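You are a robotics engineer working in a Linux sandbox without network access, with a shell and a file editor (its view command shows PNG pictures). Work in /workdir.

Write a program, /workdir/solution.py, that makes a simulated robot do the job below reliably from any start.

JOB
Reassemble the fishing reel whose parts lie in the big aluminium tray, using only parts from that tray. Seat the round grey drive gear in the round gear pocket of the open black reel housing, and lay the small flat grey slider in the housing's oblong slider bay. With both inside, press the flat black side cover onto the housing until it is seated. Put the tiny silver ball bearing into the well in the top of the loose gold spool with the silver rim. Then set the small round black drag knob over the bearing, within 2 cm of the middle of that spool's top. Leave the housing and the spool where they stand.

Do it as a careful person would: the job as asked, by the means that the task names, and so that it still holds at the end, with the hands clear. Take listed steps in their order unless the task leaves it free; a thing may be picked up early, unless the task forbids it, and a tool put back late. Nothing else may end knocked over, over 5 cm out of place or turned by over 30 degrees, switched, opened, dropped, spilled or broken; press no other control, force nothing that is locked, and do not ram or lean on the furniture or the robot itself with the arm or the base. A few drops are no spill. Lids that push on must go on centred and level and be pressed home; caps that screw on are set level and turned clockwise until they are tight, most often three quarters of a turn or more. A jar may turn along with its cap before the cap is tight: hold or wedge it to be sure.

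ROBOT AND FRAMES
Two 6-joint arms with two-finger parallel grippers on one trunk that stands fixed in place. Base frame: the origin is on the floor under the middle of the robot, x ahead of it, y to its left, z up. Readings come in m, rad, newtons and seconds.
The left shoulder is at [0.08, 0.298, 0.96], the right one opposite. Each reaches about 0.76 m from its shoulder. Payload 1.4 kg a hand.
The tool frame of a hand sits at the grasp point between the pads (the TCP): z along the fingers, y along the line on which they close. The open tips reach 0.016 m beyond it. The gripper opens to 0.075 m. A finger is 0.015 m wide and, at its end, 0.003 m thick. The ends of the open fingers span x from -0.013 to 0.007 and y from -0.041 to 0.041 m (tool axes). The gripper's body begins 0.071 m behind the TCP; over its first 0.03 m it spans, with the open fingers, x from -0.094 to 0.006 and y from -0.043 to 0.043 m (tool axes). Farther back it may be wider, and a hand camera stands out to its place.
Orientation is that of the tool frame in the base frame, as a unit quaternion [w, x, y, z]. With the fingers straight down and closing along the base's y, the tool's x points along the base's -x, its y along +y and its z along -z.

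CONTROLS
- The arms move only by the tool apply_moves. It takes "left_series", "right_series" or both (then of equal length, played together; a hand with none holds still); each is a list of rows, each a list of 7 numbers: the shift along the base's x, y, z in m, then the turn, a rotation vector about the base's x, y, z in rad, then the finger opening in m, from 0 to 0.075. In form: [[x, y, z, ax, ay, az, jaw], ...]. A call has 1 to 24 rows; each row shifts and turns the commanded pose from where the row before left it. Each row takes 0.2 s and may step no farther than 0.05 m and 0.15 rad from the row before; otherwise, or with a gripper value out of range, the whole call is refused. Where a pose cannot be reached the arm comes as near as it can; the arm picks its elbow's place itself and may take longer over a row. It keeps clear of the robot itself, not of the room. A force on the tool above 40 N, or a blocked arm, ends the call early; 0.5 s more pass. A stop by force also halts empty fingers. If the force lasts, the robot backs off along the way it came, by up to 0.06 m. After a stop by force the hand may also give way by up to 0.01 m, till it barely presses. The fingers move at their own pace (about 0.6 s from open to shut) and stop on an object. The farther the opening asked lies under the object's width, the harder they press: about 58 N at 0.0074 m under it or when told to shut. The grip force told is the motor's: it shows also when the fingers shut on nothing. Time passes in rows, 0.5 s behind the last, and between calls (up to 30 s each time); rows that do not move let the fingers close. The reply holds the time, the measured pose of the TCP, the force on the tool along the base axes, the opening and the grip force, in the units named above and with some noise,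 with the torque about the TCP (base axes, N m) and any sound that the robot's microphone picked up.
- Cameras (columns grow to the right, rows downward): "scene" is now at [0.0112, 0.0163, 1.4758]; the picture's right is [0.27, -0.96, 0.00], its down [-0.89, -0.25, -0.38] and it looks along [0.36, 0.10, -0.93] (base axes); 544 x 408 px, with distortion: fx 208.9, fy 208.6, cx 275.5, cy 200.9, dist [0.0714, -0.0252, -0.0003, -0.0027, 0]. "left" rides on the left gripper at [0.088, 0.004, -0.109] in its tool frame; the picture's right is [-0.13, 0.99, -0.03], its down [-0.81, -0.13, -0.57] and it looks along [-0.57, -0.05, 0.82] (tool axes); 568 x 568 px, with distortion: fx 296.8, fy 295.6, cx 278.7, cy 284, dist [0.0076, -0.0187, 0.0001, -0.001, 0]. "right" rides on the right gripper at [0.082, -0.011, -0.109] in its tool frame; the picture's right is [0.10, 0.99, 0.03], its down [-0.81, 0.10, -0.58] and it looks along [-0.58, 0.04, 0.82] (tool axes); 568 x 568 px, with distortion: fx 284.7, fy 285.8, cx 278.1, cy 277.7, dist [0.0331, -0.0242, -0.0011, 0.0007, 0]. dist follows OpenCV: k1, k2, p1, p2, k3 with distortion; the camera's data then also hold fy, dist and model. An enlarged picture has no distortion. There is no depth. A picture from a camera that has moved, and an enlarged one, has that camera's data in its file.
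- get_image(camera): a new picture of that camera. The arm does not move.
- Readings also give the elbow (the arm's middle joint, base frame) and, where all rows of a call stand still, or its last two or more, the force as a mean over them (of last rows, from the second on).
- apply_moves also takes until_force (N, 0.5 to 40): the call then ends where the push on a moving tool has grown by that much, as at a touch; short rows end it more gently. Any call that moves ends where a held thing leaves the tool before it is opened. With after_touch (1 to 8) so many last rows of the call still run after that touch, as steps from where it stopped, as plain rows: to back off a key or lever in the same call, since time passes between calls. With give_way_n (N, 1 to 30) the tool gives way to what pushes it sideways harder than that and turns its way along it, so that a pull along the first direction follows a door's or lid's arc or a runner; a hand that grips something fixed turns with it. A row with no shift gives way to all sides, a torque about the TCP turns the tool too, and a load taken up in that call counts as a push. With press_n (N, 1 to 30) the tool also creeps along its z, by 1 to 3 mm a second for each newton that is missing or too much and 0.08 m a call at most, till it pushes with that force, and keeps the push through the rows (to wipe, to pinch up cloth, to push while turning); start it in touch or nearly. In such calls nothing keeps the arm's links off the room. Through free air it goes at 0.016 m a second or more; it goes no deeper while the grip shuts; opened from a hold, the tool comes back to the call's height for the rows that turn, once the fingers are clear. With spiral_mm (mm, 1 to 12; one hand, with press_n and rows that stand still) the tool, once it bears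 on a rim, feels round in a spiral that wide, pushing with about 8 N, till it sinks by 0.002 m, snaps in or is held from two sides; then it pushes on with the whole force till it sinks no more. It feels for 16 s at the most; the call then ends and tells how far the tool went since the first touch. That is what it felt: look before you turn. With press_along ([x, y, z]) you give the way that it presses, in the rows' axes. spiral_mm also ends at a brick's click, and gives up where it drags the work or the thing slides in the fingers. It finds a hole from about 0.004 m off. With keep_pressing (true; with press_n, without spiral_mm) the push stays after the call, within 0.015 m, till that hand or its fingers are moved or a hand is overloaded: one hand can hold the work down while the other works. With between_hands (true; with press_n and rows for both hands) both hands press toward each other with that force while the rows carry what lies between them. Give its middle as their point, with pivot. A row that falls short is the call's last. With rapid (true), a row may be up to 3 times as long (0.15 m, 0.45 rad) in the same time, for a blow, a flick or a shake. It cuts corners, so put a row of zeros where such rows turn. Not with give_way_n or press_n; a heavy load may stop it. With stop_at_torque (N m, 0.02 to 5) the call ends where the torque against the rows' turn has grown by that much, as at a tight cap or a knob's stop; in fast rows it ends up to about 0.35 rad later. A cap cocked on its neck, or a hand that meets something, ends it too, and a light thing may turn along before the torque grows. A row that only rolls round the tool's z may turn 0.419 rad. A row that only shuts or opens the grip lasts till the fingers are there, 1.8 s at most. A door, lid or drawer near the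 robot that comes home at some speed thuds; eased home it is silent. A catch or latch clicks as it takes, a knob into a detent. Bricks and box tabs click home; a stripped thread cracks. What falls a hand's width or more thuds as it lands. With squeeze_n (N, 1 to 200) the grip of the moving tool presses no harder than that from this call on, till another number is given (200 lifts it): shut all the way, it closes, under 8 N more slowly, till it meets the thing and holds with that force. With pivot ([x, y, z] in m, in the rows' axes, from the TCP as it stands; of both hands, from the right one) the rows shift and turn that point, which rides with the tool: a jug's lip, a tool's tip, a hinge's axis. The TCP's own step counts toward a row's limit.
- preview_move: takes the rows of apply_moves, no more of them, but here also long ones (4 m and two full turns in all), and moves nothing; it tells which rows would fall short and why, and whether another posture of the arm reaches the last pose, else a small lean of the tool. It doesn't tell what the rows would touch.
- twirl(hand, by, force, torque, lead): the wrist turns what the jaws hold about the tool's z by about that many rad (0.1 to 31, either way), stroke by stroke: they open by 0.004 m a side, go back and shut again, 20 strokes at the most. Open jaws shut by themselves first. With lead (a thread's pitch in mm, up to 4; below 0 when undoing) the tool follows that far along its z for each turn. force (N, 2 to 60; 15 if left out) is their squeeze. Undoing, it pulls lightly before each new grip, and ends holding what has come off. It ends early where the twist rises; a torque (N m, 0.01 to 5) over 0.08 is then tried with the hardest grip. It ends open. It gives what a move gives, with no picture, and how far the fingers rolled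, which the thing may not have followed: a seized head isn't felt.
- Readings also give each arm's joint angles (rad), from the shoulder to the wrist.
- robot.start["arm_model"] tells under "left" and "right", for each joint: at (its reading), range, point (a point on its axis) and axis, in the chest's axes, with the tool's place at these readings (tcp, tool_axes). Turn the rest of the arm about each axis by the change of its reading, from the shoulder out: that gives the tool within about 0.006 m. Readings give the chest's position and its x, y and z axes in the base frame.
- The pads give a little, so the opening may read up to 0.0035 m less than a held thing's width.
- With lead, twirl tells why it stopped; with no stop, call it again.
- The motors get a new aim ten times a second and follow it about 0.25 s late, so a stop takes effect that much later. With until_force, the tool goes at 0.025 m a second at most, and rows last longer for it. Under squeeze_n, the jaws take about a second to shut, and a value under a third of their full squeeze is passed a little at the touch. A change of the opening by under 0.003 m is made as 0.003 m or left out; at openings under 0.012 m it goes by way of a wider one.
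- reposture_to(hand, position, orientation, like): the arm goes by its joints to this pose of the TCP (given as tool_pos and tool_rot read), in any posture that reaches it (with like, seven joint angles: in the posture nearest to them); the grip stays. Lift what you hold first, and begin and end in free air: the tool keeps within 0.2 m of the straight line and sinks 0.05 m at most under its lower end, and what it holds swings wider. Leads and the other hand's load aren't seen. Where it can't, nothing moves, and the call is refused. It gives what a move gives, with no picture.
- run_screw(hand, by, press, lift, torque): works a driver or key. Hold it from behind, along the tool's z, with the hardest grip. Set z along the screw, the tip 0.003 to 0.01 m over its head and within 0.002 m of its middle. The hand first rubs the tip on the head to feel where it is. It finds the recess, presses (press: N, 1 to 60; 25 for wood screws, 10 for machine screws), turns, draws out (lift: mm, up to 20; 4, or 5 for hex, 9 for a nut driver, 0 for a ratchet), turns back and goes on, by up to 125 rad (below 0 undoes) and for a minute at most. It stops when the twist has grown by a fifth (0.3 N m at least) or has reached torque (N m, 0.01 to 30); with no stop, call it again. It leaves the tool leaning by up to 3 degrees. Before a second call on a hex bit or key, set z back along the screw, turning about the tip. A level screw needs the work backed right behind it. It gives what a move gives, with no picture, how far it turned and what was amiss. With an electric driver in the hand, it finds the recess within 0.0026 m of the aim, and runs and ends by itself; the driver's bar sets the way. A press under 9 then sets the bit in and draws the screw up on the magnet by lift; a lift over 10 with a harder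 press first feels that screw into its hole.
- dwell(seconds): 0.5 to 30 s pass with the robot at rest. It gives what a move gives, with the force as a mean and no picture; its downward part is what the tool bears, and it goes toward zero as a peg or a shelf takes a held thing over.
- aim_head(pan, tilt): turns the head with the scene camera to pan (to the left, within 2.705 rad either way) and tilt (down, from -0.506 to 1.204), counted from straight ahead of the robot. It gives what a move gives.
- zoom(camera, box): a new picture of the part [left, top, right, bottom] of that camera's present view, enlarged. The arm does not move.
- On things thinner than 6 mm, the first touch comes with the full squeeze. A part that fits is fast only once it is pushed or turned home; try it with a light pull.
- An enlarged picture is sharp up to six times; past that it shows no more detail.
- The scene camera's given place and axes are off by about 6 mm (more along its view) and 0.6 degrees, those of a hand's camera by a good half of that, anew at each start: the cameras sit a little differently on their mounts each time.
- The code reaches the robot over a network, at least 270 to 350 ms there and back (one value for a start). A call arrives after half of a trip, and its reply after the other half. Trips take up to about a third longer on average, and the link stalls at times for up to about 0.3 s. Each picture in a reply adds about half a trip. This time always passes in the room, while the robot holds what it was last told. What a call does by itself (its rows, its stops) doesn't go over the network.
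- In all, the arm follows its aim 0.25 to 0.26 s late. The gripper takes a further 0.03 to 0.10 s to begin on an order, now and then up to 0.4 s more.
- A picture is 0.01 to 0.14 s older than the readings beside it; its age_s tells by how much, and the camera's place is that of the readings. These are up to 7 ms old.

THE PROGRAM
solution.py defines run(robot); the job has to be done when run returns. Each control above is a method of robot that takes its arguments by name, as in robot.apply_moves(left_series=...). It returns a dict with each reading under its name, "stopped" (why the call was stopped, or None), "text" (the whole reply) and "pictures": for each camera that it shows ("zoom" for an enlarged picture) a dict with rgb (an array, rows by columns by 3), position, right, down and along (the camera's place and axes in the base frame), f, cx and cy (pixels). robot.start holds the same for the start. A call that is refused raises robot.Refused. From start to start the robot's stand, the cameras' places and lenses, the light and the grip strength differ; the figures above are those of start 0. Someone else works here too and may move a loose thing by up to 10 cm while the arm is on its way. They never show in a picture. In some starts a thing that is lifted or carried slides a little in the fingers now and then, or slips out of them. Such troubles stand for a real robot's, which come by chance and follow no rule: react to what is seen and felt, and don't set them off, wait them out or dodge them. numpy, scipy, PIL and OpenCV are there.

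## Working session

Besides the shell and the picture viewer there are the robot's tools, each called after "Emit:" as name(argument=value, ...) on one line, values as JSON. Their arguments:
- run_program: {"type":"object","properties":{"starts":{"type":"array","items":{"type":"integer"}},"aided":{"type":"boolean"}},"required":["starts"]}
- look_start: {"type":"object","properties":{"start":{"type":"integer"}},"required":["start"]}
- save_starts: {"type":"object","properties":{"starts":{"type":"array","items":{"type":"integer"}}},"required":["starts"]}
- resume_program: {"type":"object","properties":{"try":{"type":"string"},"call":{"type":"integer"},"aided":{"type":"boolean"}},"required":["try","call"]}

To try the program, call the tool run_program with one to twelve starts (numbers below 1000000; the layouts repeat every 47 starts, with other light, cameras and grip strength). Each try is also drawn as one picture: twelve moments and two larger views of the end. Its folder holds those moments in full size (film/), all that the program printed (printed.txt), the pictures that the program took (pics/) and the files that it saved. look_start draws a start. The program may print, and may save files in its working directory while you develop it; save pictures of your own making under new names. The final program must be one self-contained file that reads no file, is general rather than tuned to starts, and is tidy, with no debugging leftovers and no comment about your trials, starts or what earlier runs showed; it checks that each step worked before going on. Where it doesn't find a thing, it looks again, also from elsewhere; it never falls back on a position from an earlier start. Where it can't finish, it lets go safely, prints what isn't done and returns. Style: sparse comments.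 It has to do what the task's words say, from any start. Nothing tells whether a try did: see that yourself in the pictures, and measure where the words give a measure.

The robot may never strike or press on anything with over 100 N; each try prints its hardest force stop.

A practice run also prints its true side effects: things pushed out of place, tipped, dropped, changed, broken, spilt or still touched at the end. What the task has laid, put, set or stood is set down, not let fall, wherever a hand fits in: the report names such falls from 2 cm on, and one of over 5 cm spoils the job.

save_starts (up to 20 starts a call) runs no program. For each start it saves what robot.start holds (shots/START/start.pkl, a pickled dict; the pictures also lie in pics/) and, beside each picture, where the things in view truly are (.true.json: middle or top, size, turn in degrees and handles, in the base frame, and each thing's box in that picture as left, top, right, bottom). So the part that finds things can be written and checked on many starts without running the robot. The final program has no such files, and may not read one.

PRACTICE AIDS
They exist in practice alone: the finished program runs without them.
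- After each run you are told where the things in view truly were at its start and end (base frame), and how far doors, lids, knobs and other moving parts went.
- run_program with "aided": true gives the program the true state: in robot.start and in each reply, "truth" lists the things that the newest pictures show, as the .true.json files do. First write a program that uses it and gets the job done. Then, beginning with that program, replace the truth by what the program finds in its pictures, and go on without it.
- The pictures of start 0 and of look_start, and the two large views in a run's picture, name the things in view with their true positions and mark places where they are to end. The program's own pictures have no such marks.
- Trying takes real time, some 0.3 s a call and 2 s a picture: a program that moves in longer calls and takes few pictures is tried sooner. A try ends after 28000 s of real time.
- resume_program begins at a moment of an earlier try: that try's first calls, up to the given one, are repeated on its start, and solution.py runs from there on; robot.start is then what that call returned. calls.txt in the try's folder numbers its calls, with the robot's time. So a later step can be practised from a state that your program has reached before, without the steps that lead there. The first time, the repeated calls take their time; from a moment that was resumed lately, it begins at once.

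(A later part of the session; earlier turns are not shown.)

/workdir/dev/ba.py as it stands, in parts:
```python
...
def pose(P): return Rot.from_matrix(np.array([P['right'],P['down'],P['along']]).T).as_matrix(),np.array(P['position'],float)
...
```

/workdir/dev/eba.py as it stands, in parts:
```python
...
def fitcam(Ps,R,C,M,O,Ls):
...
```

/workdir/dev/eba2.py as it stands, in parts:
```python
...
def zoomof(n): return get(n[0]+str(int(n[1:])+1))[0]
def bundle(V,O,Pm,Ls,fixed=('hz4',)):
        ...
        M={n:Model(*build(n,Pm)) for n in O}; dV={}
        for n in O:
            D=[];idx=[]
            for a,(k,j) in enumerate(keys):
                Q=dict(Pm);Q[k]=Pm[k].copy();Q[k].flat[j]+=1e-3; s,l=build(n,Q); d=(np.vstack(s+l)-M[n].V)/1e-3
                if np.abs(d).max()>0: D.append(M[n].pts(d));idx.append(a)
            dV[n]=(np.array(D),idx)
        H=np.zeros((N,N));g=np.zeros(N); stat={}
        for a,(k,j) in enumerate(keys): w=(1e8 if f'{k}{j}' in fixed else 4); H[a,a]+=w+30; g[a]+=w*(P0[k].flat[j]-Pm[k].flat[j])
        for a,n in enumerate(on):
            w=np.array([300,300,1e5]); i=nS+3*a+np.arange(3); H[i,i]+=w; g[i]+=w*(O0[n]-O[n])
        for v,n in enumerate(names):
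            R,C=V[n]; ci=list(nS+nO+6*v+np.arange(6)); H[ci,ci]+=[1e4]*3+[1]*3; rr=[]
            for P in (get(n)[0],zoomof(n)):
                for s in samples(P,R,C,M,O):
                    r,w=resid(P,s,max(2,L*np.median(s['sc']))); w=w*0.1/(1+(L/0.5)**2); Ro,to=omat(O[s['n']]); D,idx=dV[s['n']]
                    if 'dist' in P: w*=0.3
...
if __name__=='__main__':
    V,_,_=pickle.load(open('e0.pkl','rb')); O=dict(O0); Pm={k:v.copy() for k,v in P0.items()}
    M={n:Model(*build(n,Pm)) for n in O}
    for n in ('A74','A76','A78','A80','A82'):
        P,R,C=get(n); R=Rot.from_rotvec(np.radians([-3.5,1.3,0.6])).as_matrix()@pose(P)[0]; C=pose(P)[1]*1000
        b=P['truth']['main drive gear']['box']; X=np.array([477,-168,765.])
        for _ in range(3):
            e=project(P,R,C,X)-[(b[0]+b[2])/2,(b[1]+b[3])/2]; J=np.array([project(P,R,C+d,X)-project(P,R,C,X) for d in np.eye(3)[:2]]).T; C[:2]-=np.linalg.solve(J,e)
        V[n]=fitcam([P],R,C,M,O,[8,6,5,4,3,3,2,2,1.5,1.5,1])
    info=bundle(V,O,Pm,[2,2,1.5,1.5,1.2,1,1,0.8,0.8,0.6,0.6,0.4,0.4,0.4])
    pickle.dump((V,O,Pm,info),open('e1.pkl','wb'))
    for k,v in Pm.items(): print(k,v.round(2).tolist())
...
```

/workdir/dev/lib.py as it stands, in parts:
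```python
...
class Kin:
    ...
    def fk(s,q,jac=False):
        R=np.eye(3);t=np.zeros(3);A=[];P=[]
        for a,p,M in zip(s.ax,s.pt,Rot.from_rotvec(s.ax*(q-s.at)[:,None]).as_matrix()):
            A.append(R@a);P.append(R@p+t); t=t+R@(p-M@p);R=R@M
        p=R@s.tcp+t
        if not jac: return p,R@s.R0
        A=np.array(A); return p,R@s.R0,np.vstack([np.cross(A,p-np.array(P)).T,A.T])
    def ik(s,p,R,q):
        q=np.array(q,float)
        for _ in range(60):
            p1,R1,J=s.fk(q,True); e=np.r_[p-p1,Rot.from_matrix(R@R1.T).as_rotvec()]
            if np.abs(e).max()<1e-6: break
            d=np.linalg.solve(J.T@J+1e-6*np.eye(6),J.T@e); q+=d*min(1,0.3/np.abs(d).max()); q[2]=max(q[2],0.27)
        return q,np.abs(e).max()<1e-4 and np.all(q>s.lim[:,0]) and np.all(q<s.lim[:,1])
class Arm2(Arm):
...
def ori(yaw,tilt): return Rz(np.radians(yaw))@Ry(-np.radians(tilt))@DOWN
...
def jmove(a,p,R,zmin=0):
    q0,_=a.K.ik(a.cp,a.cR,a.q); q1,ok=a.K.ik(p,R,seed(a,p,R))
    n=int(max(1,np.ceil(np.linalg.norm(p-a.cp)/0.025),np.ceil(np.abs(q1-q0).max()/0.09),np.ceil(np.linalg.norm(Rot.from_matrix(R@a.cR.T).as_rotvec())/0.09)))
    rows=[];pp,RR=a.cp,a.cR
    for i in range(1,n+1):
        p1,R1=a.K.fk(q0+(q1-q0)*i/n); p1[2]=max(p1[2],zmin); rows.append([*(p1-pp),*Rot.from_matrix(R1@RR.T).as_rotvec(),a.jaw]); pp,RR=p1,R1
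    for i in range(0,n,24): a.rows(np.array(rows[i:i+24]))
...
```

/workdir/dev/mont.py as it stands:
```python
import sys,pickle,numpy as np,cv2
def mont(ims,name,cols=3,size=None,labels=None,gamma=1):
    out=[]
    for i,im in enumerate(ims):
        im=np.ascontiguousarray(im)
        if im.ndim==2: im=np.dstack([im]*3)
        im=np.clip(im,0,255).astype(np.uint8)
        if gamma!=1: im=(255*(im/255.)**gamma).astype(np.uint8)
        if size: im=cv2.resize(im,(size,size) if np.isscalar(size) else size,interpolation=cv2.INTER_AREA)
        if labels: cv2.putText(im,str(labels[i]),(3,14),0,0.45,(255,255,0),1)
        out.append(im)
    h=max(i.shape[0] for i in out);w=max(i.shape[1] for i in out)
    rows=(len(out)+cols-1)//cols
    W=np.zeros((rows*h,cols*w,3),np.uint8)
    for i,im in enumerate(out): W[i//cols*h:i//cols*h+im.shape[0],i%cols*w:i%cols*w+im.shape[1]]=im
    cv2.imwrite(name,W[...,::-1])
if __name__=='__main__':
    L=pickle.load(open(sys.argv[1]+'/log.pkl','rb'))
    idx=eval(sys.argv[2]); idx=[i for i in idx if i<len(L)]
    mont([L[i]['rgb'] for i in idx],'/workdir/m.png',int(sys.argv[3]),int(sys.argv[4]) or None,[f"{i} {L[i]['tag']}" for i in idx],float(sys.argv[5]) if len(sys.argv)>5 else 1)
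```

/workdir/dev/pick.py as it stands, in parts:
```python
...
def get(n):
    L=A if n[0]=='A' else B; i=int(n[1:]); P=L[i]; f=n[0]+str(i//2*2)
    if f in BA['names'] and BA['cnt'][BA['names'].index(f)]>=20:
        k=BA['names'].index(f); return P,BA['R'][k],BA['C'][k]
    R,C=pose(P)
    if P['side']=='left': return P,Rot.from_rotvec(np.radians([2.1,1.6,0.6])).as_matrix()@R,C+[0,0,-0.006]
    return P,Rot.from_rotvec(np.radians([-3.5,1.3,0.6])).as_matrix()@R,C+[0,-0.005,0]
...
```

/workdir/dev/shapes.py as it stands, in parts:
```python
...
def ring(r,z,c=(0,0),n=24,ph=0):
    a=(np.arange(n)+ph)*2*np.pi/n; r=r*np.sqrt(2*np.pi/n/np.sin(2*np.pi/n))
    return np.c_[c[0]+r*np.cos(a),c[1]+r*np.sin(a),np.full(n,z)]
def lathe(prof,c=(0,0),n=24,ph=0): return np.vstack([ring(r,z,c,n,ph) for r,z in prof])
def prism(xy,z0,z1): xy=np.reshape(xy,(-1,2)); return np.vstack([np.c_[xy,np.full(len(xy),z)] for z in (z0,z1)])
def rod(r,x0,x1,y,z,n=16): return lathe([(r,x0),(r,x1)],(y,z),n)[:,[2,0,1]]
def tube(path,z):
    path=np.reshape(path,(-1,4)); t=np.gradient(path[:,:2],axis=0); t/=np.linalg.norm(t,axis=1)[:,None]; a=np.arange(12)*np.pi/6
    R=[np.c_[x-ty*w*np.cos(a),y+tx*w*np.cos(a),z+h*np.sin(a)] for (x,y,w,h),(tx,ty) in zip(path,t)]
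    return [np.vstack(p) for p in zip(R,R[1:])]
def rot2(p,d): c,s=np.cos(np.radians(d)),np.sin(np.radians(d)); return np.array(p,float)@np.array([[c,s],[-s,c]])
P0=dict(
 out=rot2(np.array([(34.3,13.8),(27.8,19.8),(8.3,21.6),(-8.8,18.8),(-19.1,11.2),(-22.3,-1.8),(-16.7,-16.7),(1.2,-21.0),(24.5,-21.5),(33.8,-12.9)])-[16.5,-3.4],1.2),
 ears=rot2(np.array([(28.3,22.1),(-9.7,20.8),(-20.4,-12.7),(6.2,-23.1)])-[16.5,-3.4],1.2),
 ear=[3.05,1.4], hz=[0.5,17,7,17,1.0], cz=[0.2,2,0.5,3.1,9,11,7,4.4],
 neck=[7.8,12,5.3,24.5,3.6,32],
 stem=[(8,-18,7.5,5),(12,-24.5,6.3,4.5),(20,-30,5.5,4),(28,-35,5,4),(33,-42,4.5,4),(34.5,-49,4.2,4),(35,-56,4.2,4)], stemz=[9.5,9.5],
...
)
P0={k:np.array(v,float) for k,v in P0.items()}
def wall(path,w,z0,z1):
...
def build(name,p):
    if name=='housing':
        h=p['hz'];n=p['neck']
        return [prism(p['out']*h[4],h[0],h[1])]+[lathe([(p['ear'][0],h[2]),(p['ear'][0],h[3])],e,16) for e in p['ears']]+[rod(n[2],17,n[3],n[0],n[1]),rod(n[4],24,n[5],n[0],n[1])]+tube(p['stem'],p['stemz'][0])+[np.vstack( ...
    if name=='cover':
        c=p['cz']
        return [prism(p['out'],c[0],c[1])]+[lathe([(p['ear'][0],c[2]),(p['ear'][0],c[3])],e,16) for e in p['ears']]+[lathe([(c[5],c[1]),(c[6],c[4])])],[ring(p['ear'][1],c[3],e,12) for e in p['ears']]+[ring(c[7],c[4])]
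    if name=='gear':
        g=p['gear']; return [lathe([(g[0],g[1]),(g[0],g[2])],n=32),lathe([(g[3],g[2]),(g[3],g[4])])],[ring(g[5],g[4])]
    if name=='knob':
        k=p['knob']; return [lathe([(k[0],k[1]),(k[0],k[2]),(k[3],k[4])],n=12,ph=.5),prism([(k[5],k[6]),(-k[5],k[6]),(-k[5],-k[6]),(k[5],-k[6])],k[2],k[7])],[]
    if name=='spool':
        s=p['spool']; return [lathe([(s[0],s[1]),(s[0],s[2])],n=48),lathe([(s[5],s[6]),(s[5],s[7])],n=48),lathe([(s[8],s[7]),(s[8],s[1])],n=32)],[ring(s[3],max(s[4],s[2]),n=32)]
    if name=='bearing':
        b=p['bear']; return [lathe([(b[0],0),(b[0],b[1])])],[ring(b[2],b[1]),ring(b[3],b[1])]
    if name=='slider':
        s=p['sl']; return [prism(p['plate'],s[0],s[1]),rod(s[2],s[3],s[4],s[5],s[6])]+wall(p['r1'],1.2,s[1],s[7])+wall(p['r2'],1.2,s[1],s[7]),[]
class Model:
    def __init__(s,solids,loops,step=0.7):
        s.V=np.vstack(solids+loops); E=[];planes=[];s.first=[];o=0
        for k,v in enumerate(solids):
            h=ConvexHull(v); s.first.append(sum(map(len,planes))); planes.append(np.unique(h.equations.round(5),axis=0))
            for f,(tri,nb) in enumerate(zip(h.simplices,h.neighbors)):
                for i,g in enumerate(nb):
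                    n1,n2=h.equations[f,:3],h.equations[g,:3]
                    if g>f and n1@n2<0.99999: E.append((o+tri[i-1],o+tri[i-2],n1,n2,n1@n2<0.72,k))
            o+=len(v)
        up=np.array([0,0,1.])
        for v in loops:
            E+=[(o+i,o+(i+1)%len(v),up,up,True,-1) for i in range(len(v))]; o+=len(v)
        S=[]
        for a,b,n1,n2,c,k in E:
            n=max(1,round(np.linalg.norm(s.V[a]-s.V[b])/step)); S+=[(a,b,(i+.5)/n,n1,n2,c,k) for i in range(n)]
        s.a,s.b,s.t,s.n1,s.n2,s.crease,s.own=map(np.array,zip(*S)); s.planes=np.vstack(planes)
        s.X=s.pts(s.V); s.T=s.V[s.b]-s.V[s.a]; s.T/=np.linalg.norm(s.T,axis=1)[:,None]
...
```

View /workdir/m.png

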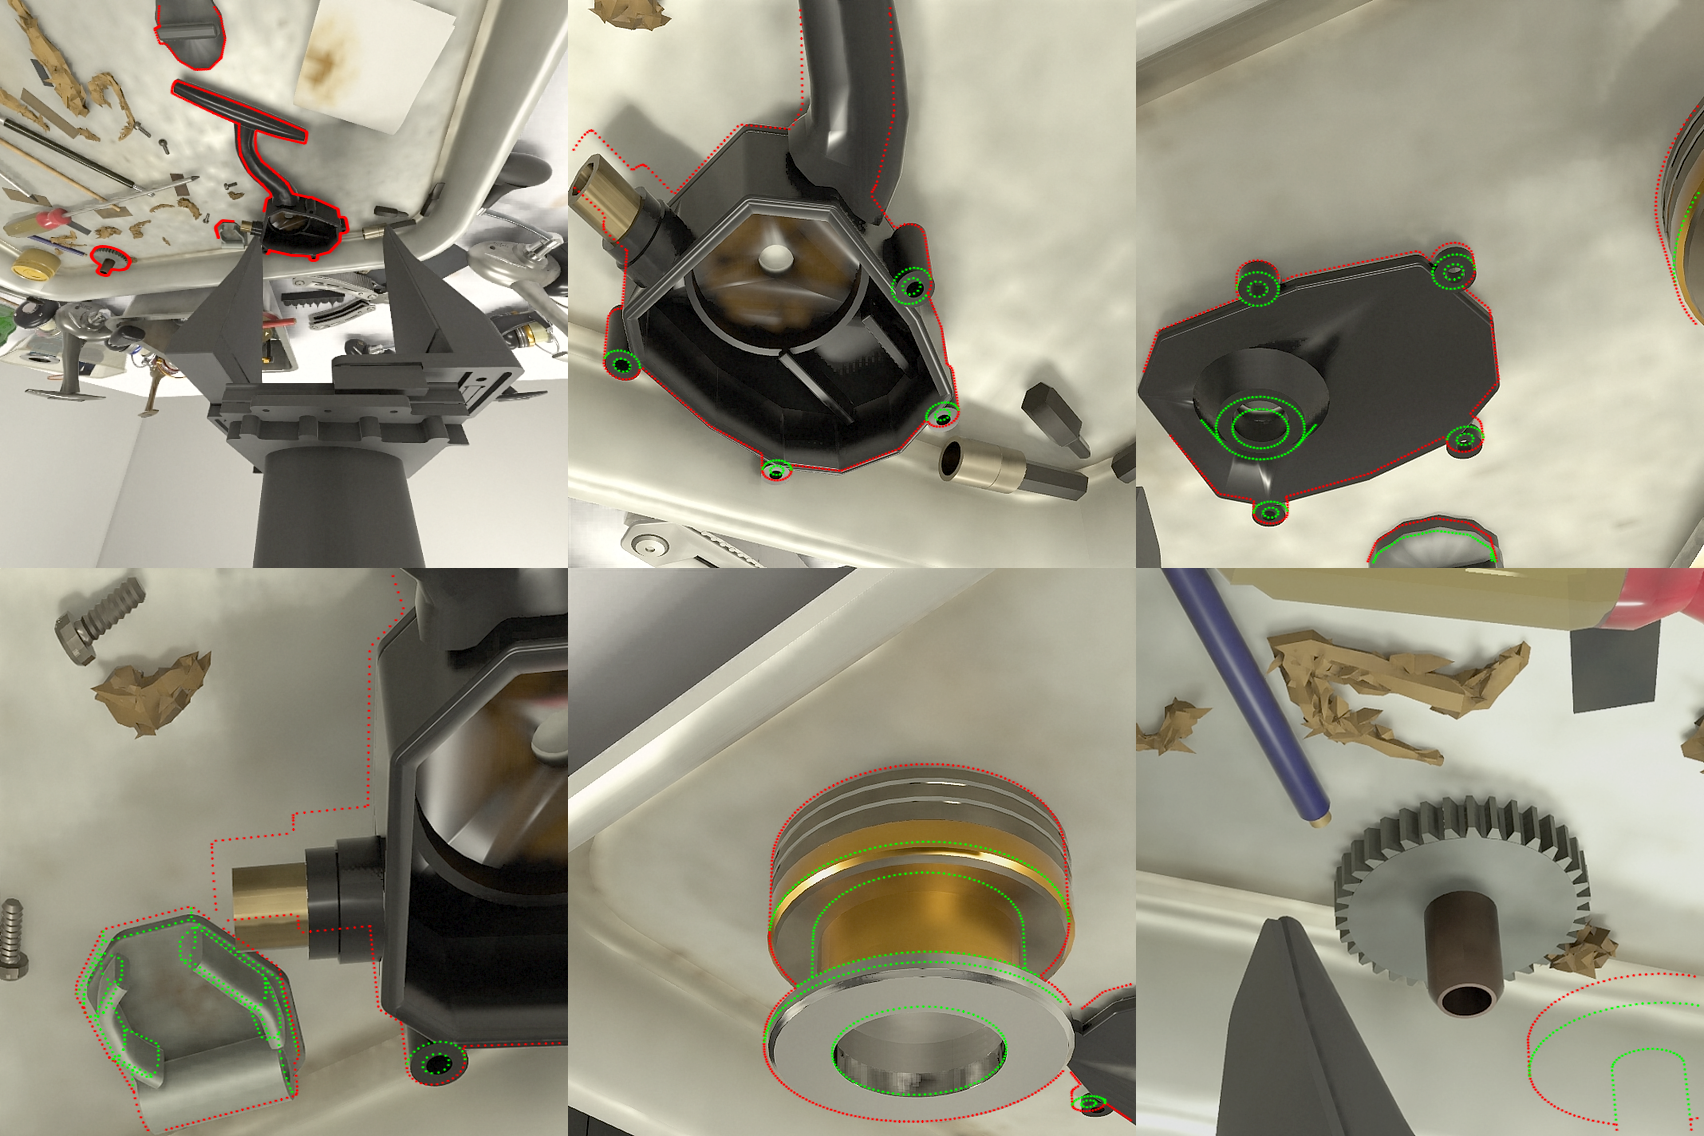

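```bash
cd /workdir; python3 - <<'E'
s=open('dev/eba2.py').read()
s=s.replace("for n in ('A74','A76','A78','A80','A82'):","for n in ('A76','A80','A82'): del V[n]\n    for n,b in (('A74',[348,229]*2),('A78',[331,430]*2)):")
s=s.replace("b=P['truth']['main drive gear']['box']; X=np.array([477,-168,765.])","Pf=P; P=zoomof(n); X=np.array([477,-168,777.7])")
s=s.replace("V[n]=fitcam([P],R,C,M,O,[8,6,5,4,3,3,2,2,1.5,1.5,1])","V[n]=fitcam([Pf,P],R,C,M,O,[4,3,3,2,2,1.5,1.5,1])")
open('dev/eba2.py','w').write(s)
E
time python3 dev/eba2.py
```

```text
2 0.418; 2 0.268; 1.5 0.184; 1.5 0.151; 1.2 0.118; 1 0.095; 1 0.078; 0.8 0.073; 0.8 0.062; 0.6 0.057; 0.6 0.055; 0.4 0.051; 0.4 0.051; 0.4 0.047; {'A2': 0.13, 'A24': 0.11, 'A28': 0.12, 'A30': 0.13, 'A74': 0.09, 'A78': 0.09, 'B4': 0.08, 'B6': 0.13, 'B16': 0.08, 'B28': 0.09, 'B32': 0.08}
out [[17.51, 17.49], [10.69, 23.5], [-8.32, 24.65], [-25.41, 21.74], [-35.32, 13.87], [-38.41, 0.93], [-32.54, -13.96], [-14.84, -17.57], [8.34, -17.78], [17.34, -9.38]]
ears [[11.4, 25.29], [-26.07, 23.5], [-36.15, -9.82], [-9.67, -19.58]]
ear [3.0, 1.35]
hz [0.45, 16.89, 6.08, 17.15, 1.0]
cz [2.5, 4.24, 2.01, 4.54, 9.13, 10.89, 7.01, 4.45]
neck [8.5, 11.81, 4.96, 24.64, 3.8, 31.68]
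stem [[7.37, -17.97, 8.05, 5.77], [11.01, -24.93, 6.74, 5.85], [20.75, -29.5, 5.7, 5.16], [28.67, -33.94, 5.18, 4.03], [33.76, -41.61, 5.28, 4.1], [34.81, -48.97, 4.72, 4.58], [35.58, -55.97, 4.38, 4.63]]
stemz [7.34, 6.42]
foot [[6.05, -58.37, 2.42, 4.62], [19.89, -58.62, 3.37, 6.34], [35.05, -59.37, 4.31, 6.57], [50.02, -61.17, 3.57, 6.37], [67.39, -63.55, 2.3, 4.77]]
gear [13.54, 0.24, 4.37, 3.84, 16.66, 2.6]
knob [12.73, 0.13, 3.14, 3.0, 4.5, 1.45, 11.24, 9.89]
spool [20.7, 29.21, 31.57, 11.76, 32.28, 21.22, 1.45, 14.63, 14.18, 2.5, 23.0]
bear [4.85, 4.23, 3.78, 3.7]
plate [[-11.22, -1.61], [-4.15, -12.53], [4.9, -13.04], [10.75, -7.62], [10.2, 10.95], [8.32, 13.13], [-6.38, 13.9], [-10.21, 10.28]]
sl [0.2, 1.59, 3.91, -8.25, 8.91, 7.88, 4.29, 5.95]
r1 [[-8.32, 2.56], [-8.67, -2.83], [-3.78, -11.04]]
r2 [[6.08, 3.56], [8.89, -0.91], [8.71, -7.86], [5.26, -11.14]]
housing [ 0.1  -0.18  0.11]
gear [-0.02 -0.04 -0.  ]
slider [ 0.04  0.02 -0.15]
bearing [-0.1   0.11  0.  ]
spool [-0.13 -0.1   0.  ]
knob [-0.16  0.49  0.06]
cover [ 0.26 -0.29  0.02]
real	0m37.297s
user	1m9.299s
sys	0m1.010s
```

View /workdir/m.png

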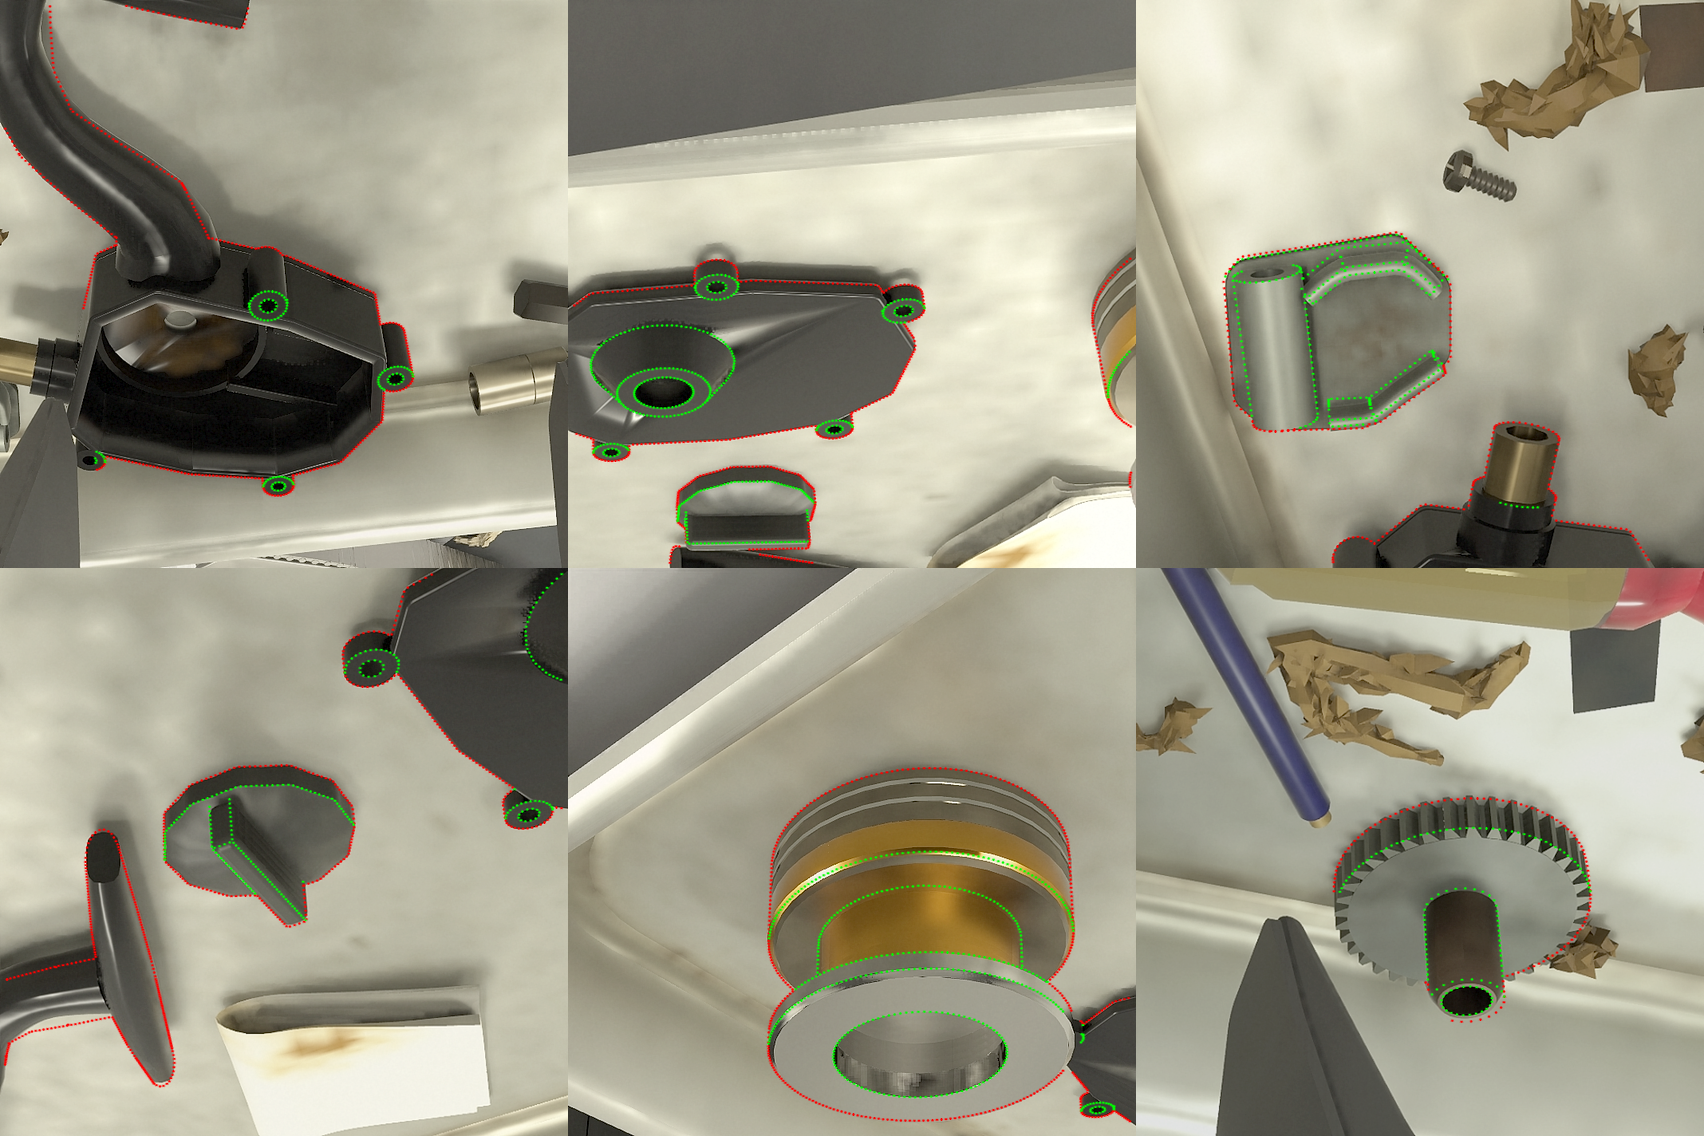

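```bash
cd /workdir; python3 - <<'E'
import pickle,numpy as np
V,O,Pm,info=pickle.load(open('e1.pkl','rb'))
Pm={k:v.round(2).tolist() for k,v in Pm.items()}
Pm['stem']=[[7.4,-17,7.5,5,7.5],[11.5,-24.5,6.7,5,7.3],[20.75,-29.5,5.7,4.5,6.7],[28.67,-33.94,5.2,4,6.2],[33.76,-41.6,4.8,3.6,5.7],[34.8,-49,4.5,3.5,5.3],[35.6,-57,4.3,3.5,5]]
Pm['foot']=[[6,-58.4,1.8,3.5,5.3],[20,-58.8,2.7,4.8,5.3],[35,-59.7,3.2,5.2,5.3],[50,-61.2,2.7,4.8,5.3],[67.4,-63.5,1.8,3.5,5.3]]
del Pm['stemz']
Pm['gear']=[13.3,0.1,4.3,3.84,15.6,2.6,17,3.0]
Pm['bear']=[5.5,4,4.5,3.2]
Pm['spool']=[21.2,29.5,31.3,11.8,32.2,21.2,1.4,14.6,14.2,20.3]
Pm['knob']=[12.7,0.1,3.1,3,4.5,2.1,11.8,10,1.0]
Pm['pocket']=[0,0,2.9,2.5,14.1,6,15.6]
Pm['hz']=[0.45,16.89,6.08,17.15,1.0,2.6]
s=open('dev/shapes.py').read()
i=s.index('P0=dict(');j=s.index('P0={k:np')
s=s[:i]+'P0='+repr(Pm)+'\n'+s[j:]
s=s.replace("def tube(path,z):","def tube(path):").replace("(-1,4)); t=np","(-1,5)); t=np").replace("for (x,y,w,h),","for (x,y,w,h,z),")
i=s.index("        return [prism(p['out']*h[4]");j=s.index('\n',i)
s=s[:i]+"""        o=p['out']*h[4]; e=np.roll(o,-1,0)-o; e/=np.linalg.norm(e,axis=1)[:,None]; m=np.c_[-e[:,1],e[:,0]]; m2=np.roll(m,1,0); inn=o+h[5]*(m+m2)/(1+(m*m2).sum(1))[:,None]; k=p['pocket']
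        return [prism(o,h[0],2)]+[lathe([(p['ear'][0],h[2]),(p['ear'][0],h[3])],e,16) for e in p['ears']]+[rod(n[2],17,n[3],n[0],n[1]),rod(n[4],24,n[5],n[0],n[1])]+tube(p['stem'])+tube(p['foot'])+[prism([o[a],o[a-1],inn[a-1],inn[a]],1.9,h[1]) for a in range(10)],[ring(p['ear'][1],h[3],e,12) for e in p['ears']]+[ring(k[2],max(k[3],2),k[:2]),ring(k[4],k[5],k[:2],48)]"""+s[j:]
s=s.replace("lathe([(g[3],g[2]),(g[3],g[4])])],[ring(g[5],g[4])]","lathe([(g[3],g[2]),(g[3],g[4]),(g[7],g[6])])],[ring(g[5],g[6])]")
s=s.replace("lathe([(s[0],s[1]),(s[0],s[2])],n=48)","lathe([(s[0],s[1]),(s[0],s[2]),(s[9],s[4])],n=48)").replace("max(s[4],s[2])","s[4]")
s=s.replace("prism([(k[5],k[6]),(-k[5],k[6]),(-k[5],-k[6]),(k[5],-k[6])],k[2],k[7])","np.array([(a*(k[5]-u*k[8]),b*(k[6]-v*k[8]),z) for a in(-1,1) for b in(-1,1) for u,v,z in((0,1,k[2]),(1,0,k[2]),(0,1,k[7]-k[8]),(1,0,k[7]-k[8]),(1,1,k[7]))])")
s=s.replace("n1@n2<0.72","n1@n2<0.68")
open('dev/shapes.py','w').write(s)
s=open('dev/eba2.py').read()
i=s.index("    V,_,_=pickle");j=s.index("    info=bundle")
s=s[:i]+"    V,O,_,_=pickle.load(open('e1.pkl','rb')); Pm={k:v.copy() for k,v in P0.items()}\n"+s[j:]
s=s.replace("[2,2,1.5,1.5,1.2,1,1,0.8,0.8,0.6,0.6,0.4,0.4,0.4]","[1.5,1.2,1,1,1,0.8,0.8,0.8,0.6,0.6,0.6,0.6,0.5,0.5,0.4,0.4,0.4,0.4],fixed=('hz4','hz5','bear0','bear1','gear1','knob1','sl0')").replace("open('e1.pkl','wb')","open('e2.pkl','wb')").replace("else 4); H[a,a]+=w+30","else 1); H[a,a]+=w+10")
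open('dev/eba2.py','w').write(s)
E
python3 dev/eba2.py
cat > dev/errfit.py <<'E'
from eba import *
V,O,Pm,info=pickle.load(open('e2.pkl','rb'))
st=pickle.load(open('shots/37/start.pkl','rb')); K=Kin(st,'left')
D=[]
for n,(R,C) in V.items():
    P=get(n)[0]
    if P['side']!='left': continue
    R0,C0=pose(P); q=np.array(P['read']['left_joint angles'])[K.J]; p,Rt,J=K.fk(q,True)
    e=np.r_[Rot.from_matrix(R@R0.T).as_rotvec(),C-C0*1000]
    Jc=np.vstack([J[3:],(J[:3]+np.cross(J[3:].T,C0-p).T)*1000])
    D.append(dict(n=n,e=e,Jc=Jc,Rt=Rt,q=q,H=info[n],J=J,p=p,C0=C0,F=np.r_[P['read']['left_wrist_force'],P['read']['left_wrist_torque']]))
for a,b in zip(D,D[1:]): b['dq']=b['q']-a['q']
D[0]['dq']=D[0]['q']-K.at
def basis(d,kind):
    B=[np.vstack([np.zeros((3,3)),np.eye(3)]),np.kron(np.eye(2),d['Rt'])]
    if 'o' in kind: B.append(d['Jc'])
    if 'g' in kind:
        com=d['Rt']@[-0.04,0,-0.13]; tau=(d['J'][:3]+np.cross(d['J'][3:].T,com).T)[2]; B.append(d['Jc']*tau)
    if 'l' in kind: B.append(d['Jc']*(d['q']-1))
    if 's' in kind: B+= [d['Jc']*np.sin(d['q']),d['Jc']*np.cos(d['q'])]
    if 'b' in kind: B.append(d['Jc']*np.sign(d['dq']))
    if 'G' in kind: B.append((d['Jc']*np.tanh(tau/0.01))[:,3:])
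    return np.hstack(B)
for kind in ('o','og','ol','ogl','ogb','ogG','ogs','oglbG'):
    w=np.ones(len(D))
    for it in range(8):
        Ws=[np.linalg.cholesky(np.linalg.inv(np.linalg.inv(d['H'])+np.diag([.001**2]*3+[.2**2]*3))).T for d in D]
        A_=np.vstack([wi*W@basis(d,kind) for d,W,wi in zip(D,Ws,w)]); y=np.concatenate([wi*W@d['e'] for d,W,wi in zip(D,Ws,w)])
        n=A_.shape[1]; pr=np.r_[[1/2.]*3,[1/.01]*3,[1/3.]*3,[1/.1]*(n-9)]
        x=np.linalg.lstsq(np.vstack([A_,np.diag(pr)]),np.r_[y,np.zeros(n)],rcond=None)[0]
        r=np.array([d['e']-basis(d,kind)@x for d in D]); m=np.array([np.linalg.norm(W@ri) for W,ri in zip(Ws,r)]); w=1/np.sqrt(1+(m/np.median(m)/1.5)**2)
    rt=np.array([ri[3:]+np.cross(ri[:3],(d['p']-d['C0'])*1000) for ri,d in zip(r,D)])
    print(kind,'rot mrad',np.median(np.abs(r[:,:3]),0)*1000,'cam',np.median(np.abs(r[:,3:]),0),'tcp',np.median(np.abs(rt),0),np.percentile(np.abs(rt),85,axis=0)); print('   ',x[:3],x[3:6]*1000,x[6:9],(x[9:]*1000).round(1))
E
python3 dev/errfit.py | tr -s ' '
```

```text
1.5 0.073; 1.2 0.071; 1 0.068; 1 0.06; 1 0.058; 0.8 0.055; 0.8 0.054; 0.8 0.053; 0.6 0.051; 0.6 0.049; 0.6 0.048; 0.6 0.047; 0.5 0.047; 0.5 0.046; 0.4 0.044; 0.4 0.043; 0.4 0.042; 0.4 0.042; {'A14': 0.07, 'A28': 0.11, 'A30': 0.12, 'A74': 0.15, 'A78': 0.08, 'B6': 0.12, 'B8': 0.08, 'B26': 0.09}
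out [[17.48, 17.48], [10.69, 23.46], [-8.18, 24.64], [-25.28, 21.76], [-35.26, 13.9], [-38.35, 0.94], [-32.46, -13.94], [-14.77, -17.54], [8.32, -17.74], [17.31, -9.36]]
ears [[11.38, 25.26], [-26.04, 23.49], [-36.08, -9.79], [-9.63, -19.53]]
ear [3.0, 1.34]
hz [0.43, 16.89, 6.03, 17.13, 1.0, 2.6]
cz [2.48, 4.21, 2.0, 4.52, 9.1, 10.87, 7.0, 4.44]
neck [8.51, 11.77, 4.96, 24.62, 3.81, 31.63]
stem [[6.45, -16.7, 9.01, 6.63, 6.81], [10.77, -24.71, 6.76, 5.9, 7.22], [21.18, -29.65, 5.75, 5.14, 6.9], [28.59, -33.65, 5.28, 4.52, 6.55], [34.57, -41.59, 4.77, 4.87, 6.4], [36.35, -48.65, 4.63, 4.31, 5.84], [36.17, -56.93, 5.08, 3.44, 4.43]]
foot [[6.14, -58.22, 2.51, 4.26, 6.11], [20.03, -58.83, 3.63, 5.17, 5.48], [35.36, -59.7, 4.05, 5.9, 5.92], [50.29, -61.14, 3.5, 5.9, 5.91], [67.38, -63.54, 2.36, 4.44, 6.01]]
gear [13.55, 0.1, 4.39, 3.87, 15.08, 2.6, 16.7, 2.6]
knob [12.71, 0.1, 3.11, 3.0, 4.5, 1.91, 11.39, 9.97, 0.8]
spool [20.86, 29.0, 31.44, 11.87, 32.22, 21.46, 2.18, 14.4, 14.23, 20.09]
bear [5.5, 4.0, 3.79, 3.74]
plate [[-11.27, -1.53], [-4.19, -12.53], [4.67, -13.07], [10.66, -7.72], [10.16, 10.96], [8.15, 13.02], [-6.14, 13.93], [-10.2, 10.51]]
sl [0.2, 1.55, 3.91, -8.26, 8.86, 7.87, 4.24, 5.89]
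r1 [[-8.28, 2.53], [-8.93, -2.94], [-3.92, -11.01]]
r2 [[6.49, 3.96], [8.87, -0.63], [8.6, -8.01], [5.11, -11.02]]
pocket [0.01, 0.09, 2.9, 2.5, 14.13, 6.14, 15.6]
housing [ 0.09 -0.2   0.06]
gear [-0.02 -0.04 -0.  ]
slider [ 0.    0.   -0.12]
bearing [-0.06  0.04  0.  ]
spool [-0.16 -0.06 -0.01]
knob [-0.17  0.51  0.05]
cover [ 0.31 -0.26  0.01]
o rot mrad [3.08 3.19 3.07] cam [0.9 1.19 1.04] tcp [1.08 1.16 0.92] [2.29 1.73 1.92]
 [11.47 3.4 -2.51] [-5.02 5.24 5.79] [ 7.51 -0.61 2.81] [ 5.7 3.3 -4.7 54.3 19.6 38.5]
og rot mrad [3.37 2.1 3.02] cam [0.86 0.96 1.06] tcp [0.73 0.77 0.9 ] [1.67 1.62 1.96]
 [ 12.01 2.28 -11.07] [-5.54 4.26 5.42] [ 7.43 -0.73 3. ] [ 4.5 -50.2 42.6 76.1 19.3 36.8 0. -86.2 230.1 -378.2 116.3 25.2]
ol rot mrad [3.57 3.29 3.44] cam [0.71 0.86 1.18] tcp [0.78 0.79 0.89] [1.57 1.62 1.93]
 [ 10.72 3.05 -11.58] [-4.64 6.33 3.63] [ 6.84 -0.91 0.19] [ -0.1 -1.7 -21.3 75.6 15.9 34.6 -13. 14.5 4.7 -6.6 6. -0.3]
ogl rot mrad [3.7 1.81 3.53] cam [0.7 0.82 1.05] tcp [0.7 0.72 0.9 ] [1.71 1.71 1.82]
 [10.15 3.62 -6.21] [-5.09 4.55 4.76] [ 7.21 -0.81 2.04] [ -0.2 8.9 -0.7 65.7 20.7 35.6 0. 0.5 98.2 -440. 153.2 25.1 -13.1 18.1 11.3 18.7 -3. -0.4]
ogb rot mrad [3.72 2.2 2.45] cam [0.61 0.5 0.95] tcp [0.66 0.43 0.93] [1.34 1.75 1.93]
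 [ 11.55 3.15 -10.41] [-6.21 4.09 3.32] [ 7.07 -1.08 1.69] [ 5.5 -35.2 30. 72.7 18.9 36.7 0. -66.2 189.2 -301.4 89.9 18.7 -2.1 0. -0.2 -1.5 0.3 -2.5]
ogG rot mrad [3.57 1.93 3.05] cam [0.72 0.94 1.09] tcp [0.82 0.77 0.86] [1.7 1.76 1.88]
 [ 11.97 2.1 -10.45] [-5.35 4.15 5.3 ] [ 7.44 -0.76 3.08] [ 4.1 -48.4 45.4 74.9 19.4 36.2 0. -83.5 235.9 -237.3 145.7 2.5 -4. -0.6 249.6]
ogs rot mrad [3.4 1.76 3. ] cam [0.58 0.88 1.09] tcp [0.77 0.75 0.95] [1.61 1.64 1.78]
 [ 8.92 4.57 -3.77] [-4.88 4.98 4.79] [ 7.34 -0.79 2.54] [ -1.3 35.2 -15.8 52.6 -14.2 37.3 -0. -2.5 81.3 -596.4 167.5 33.5 -8.1 1.1 10.8 30.5 34.7 -0.9 13.6 -32.6 -22.6 -22.6 2.7 -3.5]
oglbG rot mrad [3.73 2.25 2.51] cam [0.61 0.64 1. ] tcp [0.63 0.55 0.94] [1.62 1.94 1.88]
 [10.17 4.24 -5.3 ] [-5.91 3.63 3.63] [ 7.11 -1.01 2.37] [ 3.2 15.6 -9.6 66.3 24.3 37.3 0. 8.8 73.1 -281. 82.2 2.5 -6.6 19.8 13.5 20.7 -10.1 0.3 -1.6 -0.1 -0.6 -1.9 0.8 -2.9 -3.9 3.2 248.6]
```

```bash
cd /workdir; python3 - <<'E'
import sys; sys.path.insert(0,'dev')
from pick import *
print('pose noise between pictures',np.std([np.r_[Rot.from_matrix(pose(B[i])[0]@pose(B[i+1])[0].T).as_rotvec(),pose(B[i])[1]-pose(B[i+1])[1]] for i in range(0,60,2)],0)*1000)
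E
cat > solution.py <<'E'
import sys; sys.path.insert(0,'/workdir/dev')
from lib import *
np.set_printoptions(precision=1)
def run(robot):
    a=Arm2(robot,'left')
    g=np.array([0.47,0.10,0.86]); jmove(a,g,ori(-25,15))
    qc=a.K.ik(a.cp,a.cR,a.q)[0]
    def go(qs):
        rows=[];pp,RR=a.cp,a.cR
        for q in qs:
            p1,R1=a.K.fk(q); rows.append([*(p1-pp),*Rot.from_matrix(R1@RR.T).as_rotvec(),a.jaw]); pp,RR=p1,R1
        a.rows(np.array(rows))
    band=np.array([4,18,14,12,5,8])/1000
    go([qc+3*band*t for t in (.33,.66,1)]); l1=qc+3*band-a.q
    go([qc+3*band*t for t in (.66,.33,0,-.33)]); l2=qc-band-a.q
    print('lags',l1*1000,l2*1000)
    qc=a.q+(l1+l2)/2; go([qc])
    for j in range(5):
        e=np.eye(6)[j]; col=a.K.fk(qc,True)[2][:3,j]; p0=a.p; st=[0.5,1.5,1.5,1.2,0.7][j]; out=[]
        pos=lambda:(a.p-p0)@col/(col@col)*1000
        for i in range(1,25): go([qc+e*i*st/1000]); out.append(pos())
        print(j,'step',st,np.array(out))
        qc=qc+e*out[-1]/1000; go([qc]); p0=a.p; out=[]; x=0
        for k in np.arange(0.6,2.01,0.1):
            go([qc-e*band[j]*k,qc]); d=pos()-x; x+=d; qc=qc+e*d/1000; out.append(d); go([qc])
        print(j,'pulse',np.array(out))
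    pickle.dump(a.hist,open('hist.pkl','wb'))
E
```

```text
pose noise between pictures [0.   0.01 0.   0.   0.   0.  ]
```

Emit:
run_program(starts=[6], aided=true)

```text
start 6: the program ran to its end; ended at 302 s after 279 calls; force stops 0; side effects: none; picture: runs/010_start6/film.png
truly, at the start (base frame, m): main drive gear middle [0.565, -0.131, 0.777], turned -29.0 degrees; gear pocket top [0.56, 0.029, 0.771], turned -121.0 degrees; oscillation slider middle [0.567, -0.018, 0.773], turned -68.0 degrees; slider bay top [0.57, 0.044, 0.776], turned -121.0 degrees; open reel housing middle [0.536, 0.026, 0.777], turned -121.0 degrees; large ball bearing middle [0.389, -0.026, 0.771], turned -71.0 degrees; gold spool well top [0.406, 0.1, 0.792], turned -95.0 degrees; loose drag knob middle [0.457, 0.019, 0.774], turned 103.0 degrees; gold spool middle [0.406, 0.1, 0.785], turned -95.0 degrees; reel side cover middle [0.405, 0.024, 0.773], turned -95.0 degrees; folded used tissue middle [0.487, 0.087, 0.771], its own corners [[0.483, 0.121, 0.769], [0.481, 0.12, 0.769], [0.48, 0.12, 0.77], [0.484, 0.12, 0.77]], 29% lying open; green handled pliers handle middle [0.382, -0.379, 0.771], turned to 0.0 degrees (shut 0.0, open 32.0); greasy tissue shred middle [0.375, -0.06, 0.772], turned -135.0 degrees; green handled pliers middle [0.393, -0.37, 0.771], turned 171.0 degrees; greasy tissue shred middle [0.436, -0.045, 0.772], turned -177.0 degrees; aluminium work tray middle [0.466, -0.03, 0.779], turned -95.0 degrees
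truly, at the end (base frame, m): main drive gear middle [0.565, -0.131, 0.777], turned -29.0 degrees; gear pocket top [0.56, 0.029, 0.771], turned -121.0 degrees; oscillation slider middle [0.567, -0.018, 0.773], turned -68.0 degrees; slider bay top [0.57, 0.044, 0.776], turned -121.0 degrees; open reel housing middle [0.536, 0.026, 0.777], turned -121.0 degrees; large ball bearing middle [0.389, -0.026, 0.771], turned -71.0 degrees; gold spool well top [0.406, 0.1, 0.792], turned -95.0 degrees; loose drag knob middle [0.457, 0.019, 0.774], turned 103.0 degrees; gold spool middle [0.406, 0.1, 0.785], turned -95.0 degrees; folded used tissue middle [0.487, 0.087, 0.771], its own corners [[0.483, 0.121, 0.769], [0.481, 0.12, 0.769], [0.48, 0.12, 0.77], [0.484, 0.12, 0.77]], 29% lying open; large cross screwdriver bit middle [0.575, 0.101, 0.772], turned 179.0 degrees; medium flat screwdriver bit middle [0.57, 0.126, 0.772], turned 134.0 degrees; bit extension middle [0.589, 0.099, 0.773], turned -93.0 degrees; reel side cover middle [0.405, 0.024, 0.773], turned -95.0 degrees; yellow lined reel crank middle [0.574, 0.172, 0.78], turned to 0.0 degrees (shut 0.0, open 360.0); aluminium work tray middle [0.466, -0.03, 0.779], turned -95.0 degrees
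truly, parts that move: green handled pliers handle turns from 0 (shut) to 32 (open) degrees: 0 at the start, 0 to 0 on the way, 0 at the end; yellow lined reel crank turns from 0 (shut) to 360 (open) degrees: 0 at the start, 0 to 0 on the way, 0 at the end
lags [ 3.1  8.3 11.7 -0.3  5.4 10.1] [ -3.9 -20.7   4.7 -10.3  -0.6  -4.9]
0 step 0.5 [0.8 0.8 0.8 1.6 1.6 1.6 3.3 3.3 3.3 3.3 4.  4.5 4.5 4.3 4.5 4.6 4.6 5.5 5.5 5.5 5.5 5.5 8.1 8.2]
0 pulse [ 0.  -1.7  1.6 -0.6  0.   0.5 -0.7 -0.4  0.6 -0.9 -1.4 -0.3  0.2 -0.5  0.3]
1 step 1.5 [-0.9 -0.7 -0.8 -1.1  1.   1.3  1.2  1.6  1.2  1.4  2.3  1.8  1.9  2.1  9.   9.1  9.9  9.9 18.7 18.4 18.9 18.7 20.3 21.3]
1 pulse [-1.6 -0.6 -1.2 -0.6 -0.5  1.7 -1.6 -1.6 -2.4 -4.5 -4.1 -5.9 -4.1 -8.6 -7.5]
2 step 1.5 [ 0.3  0.5  0.5  0.9  4.8  5.2  8.6  8.2 10.3 10.5 12.  16.7 16.7 16.2 18.2 18.3 18.4 24.1 25.4 25.8 25.8 29.2 28.9 32.4]
2 pulse [ -2.6   0.6  -0.9  -1.1  -2.4  -4.8  -1.   -4.3  -5.7  -6.8  -9.6  -5.7 -10.7  -5.6  -7.3]
3 step 1.2 [-0.3 -0.1 -0.1 -0.1 -0.1 -0.1  9.2  9.1  9.1  9.6 20.2 20.6 26.1 26.1 26.1 26.1 26.3 26.4 31.8 32.2 32.1 32.1 32.2 37. ]
3 pulse [ -1.1  -0.4   0.5  -1.6  -2.2  -8.5  -8.1   2.9  -1.4  -4.4 -10.    0.4  -0.8  -4.7  -6.9]
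4 step 0.7 [ 0.   0.   0.   0.   0.   2.1  0.8 -2.7  1.9  0.3  0.3  3.2  3.2  3.2  4.3  4.3  4.3  4.3  6.2  6.2  8.1  8.1  8.1  8.1]
4 pulse [ 7.   1.3  1.3  1.3 -0.3  0.5  2.2 -0.5 -0.5  2.4  0.3 -0.8  0.  -0.3  3.2]
```

```bash
cd /workdir; python3 - <<'E'
import sys; sys.path.insert(0,'dev')
from lib import *
import cv2
st=pickle.load(open('shots/6/start.pkl','rb')); K=Kin(st,'left')
H=pickle.load(open('runs/010_start6/hist.pkl','rb'))
Q=np.array([h['q'] for h in H]);QC=np.array([K.ik(h['cp'],h['cR'],h['q'])[0] for h in H]);P=np.array([h['p'] for h in H])
im=np.full((9*130,1500,3),255,np.uint8)
for j in range(9):
    ss=[(Q[:,j]-Q[0,j],(255,0,0)),(QC[:,j]-Q[0,j],(0,0,255))] if j<6 else [(P[:,j-6]-P[0,j-6],(0,100,0))]
    lo=min(s.min() for s,_ in ss);hi=max(s.max() for s,_ in ss)
    for s,c in ss: cv2.polylines(im,[np.c_[80+np.arange(len(s))*5,j*130+125-(s-lo)/(hi-lo)*120].astype(np.int32)],False,c,1)
    cv2.putText(im,f'{j} {1000*(hi-lo):.0f}',(0,j*130+60),0,.5,0,1); im[j*130]=150
cv2.imwrite('m.png',im)
E
```

```text
(no output)
```

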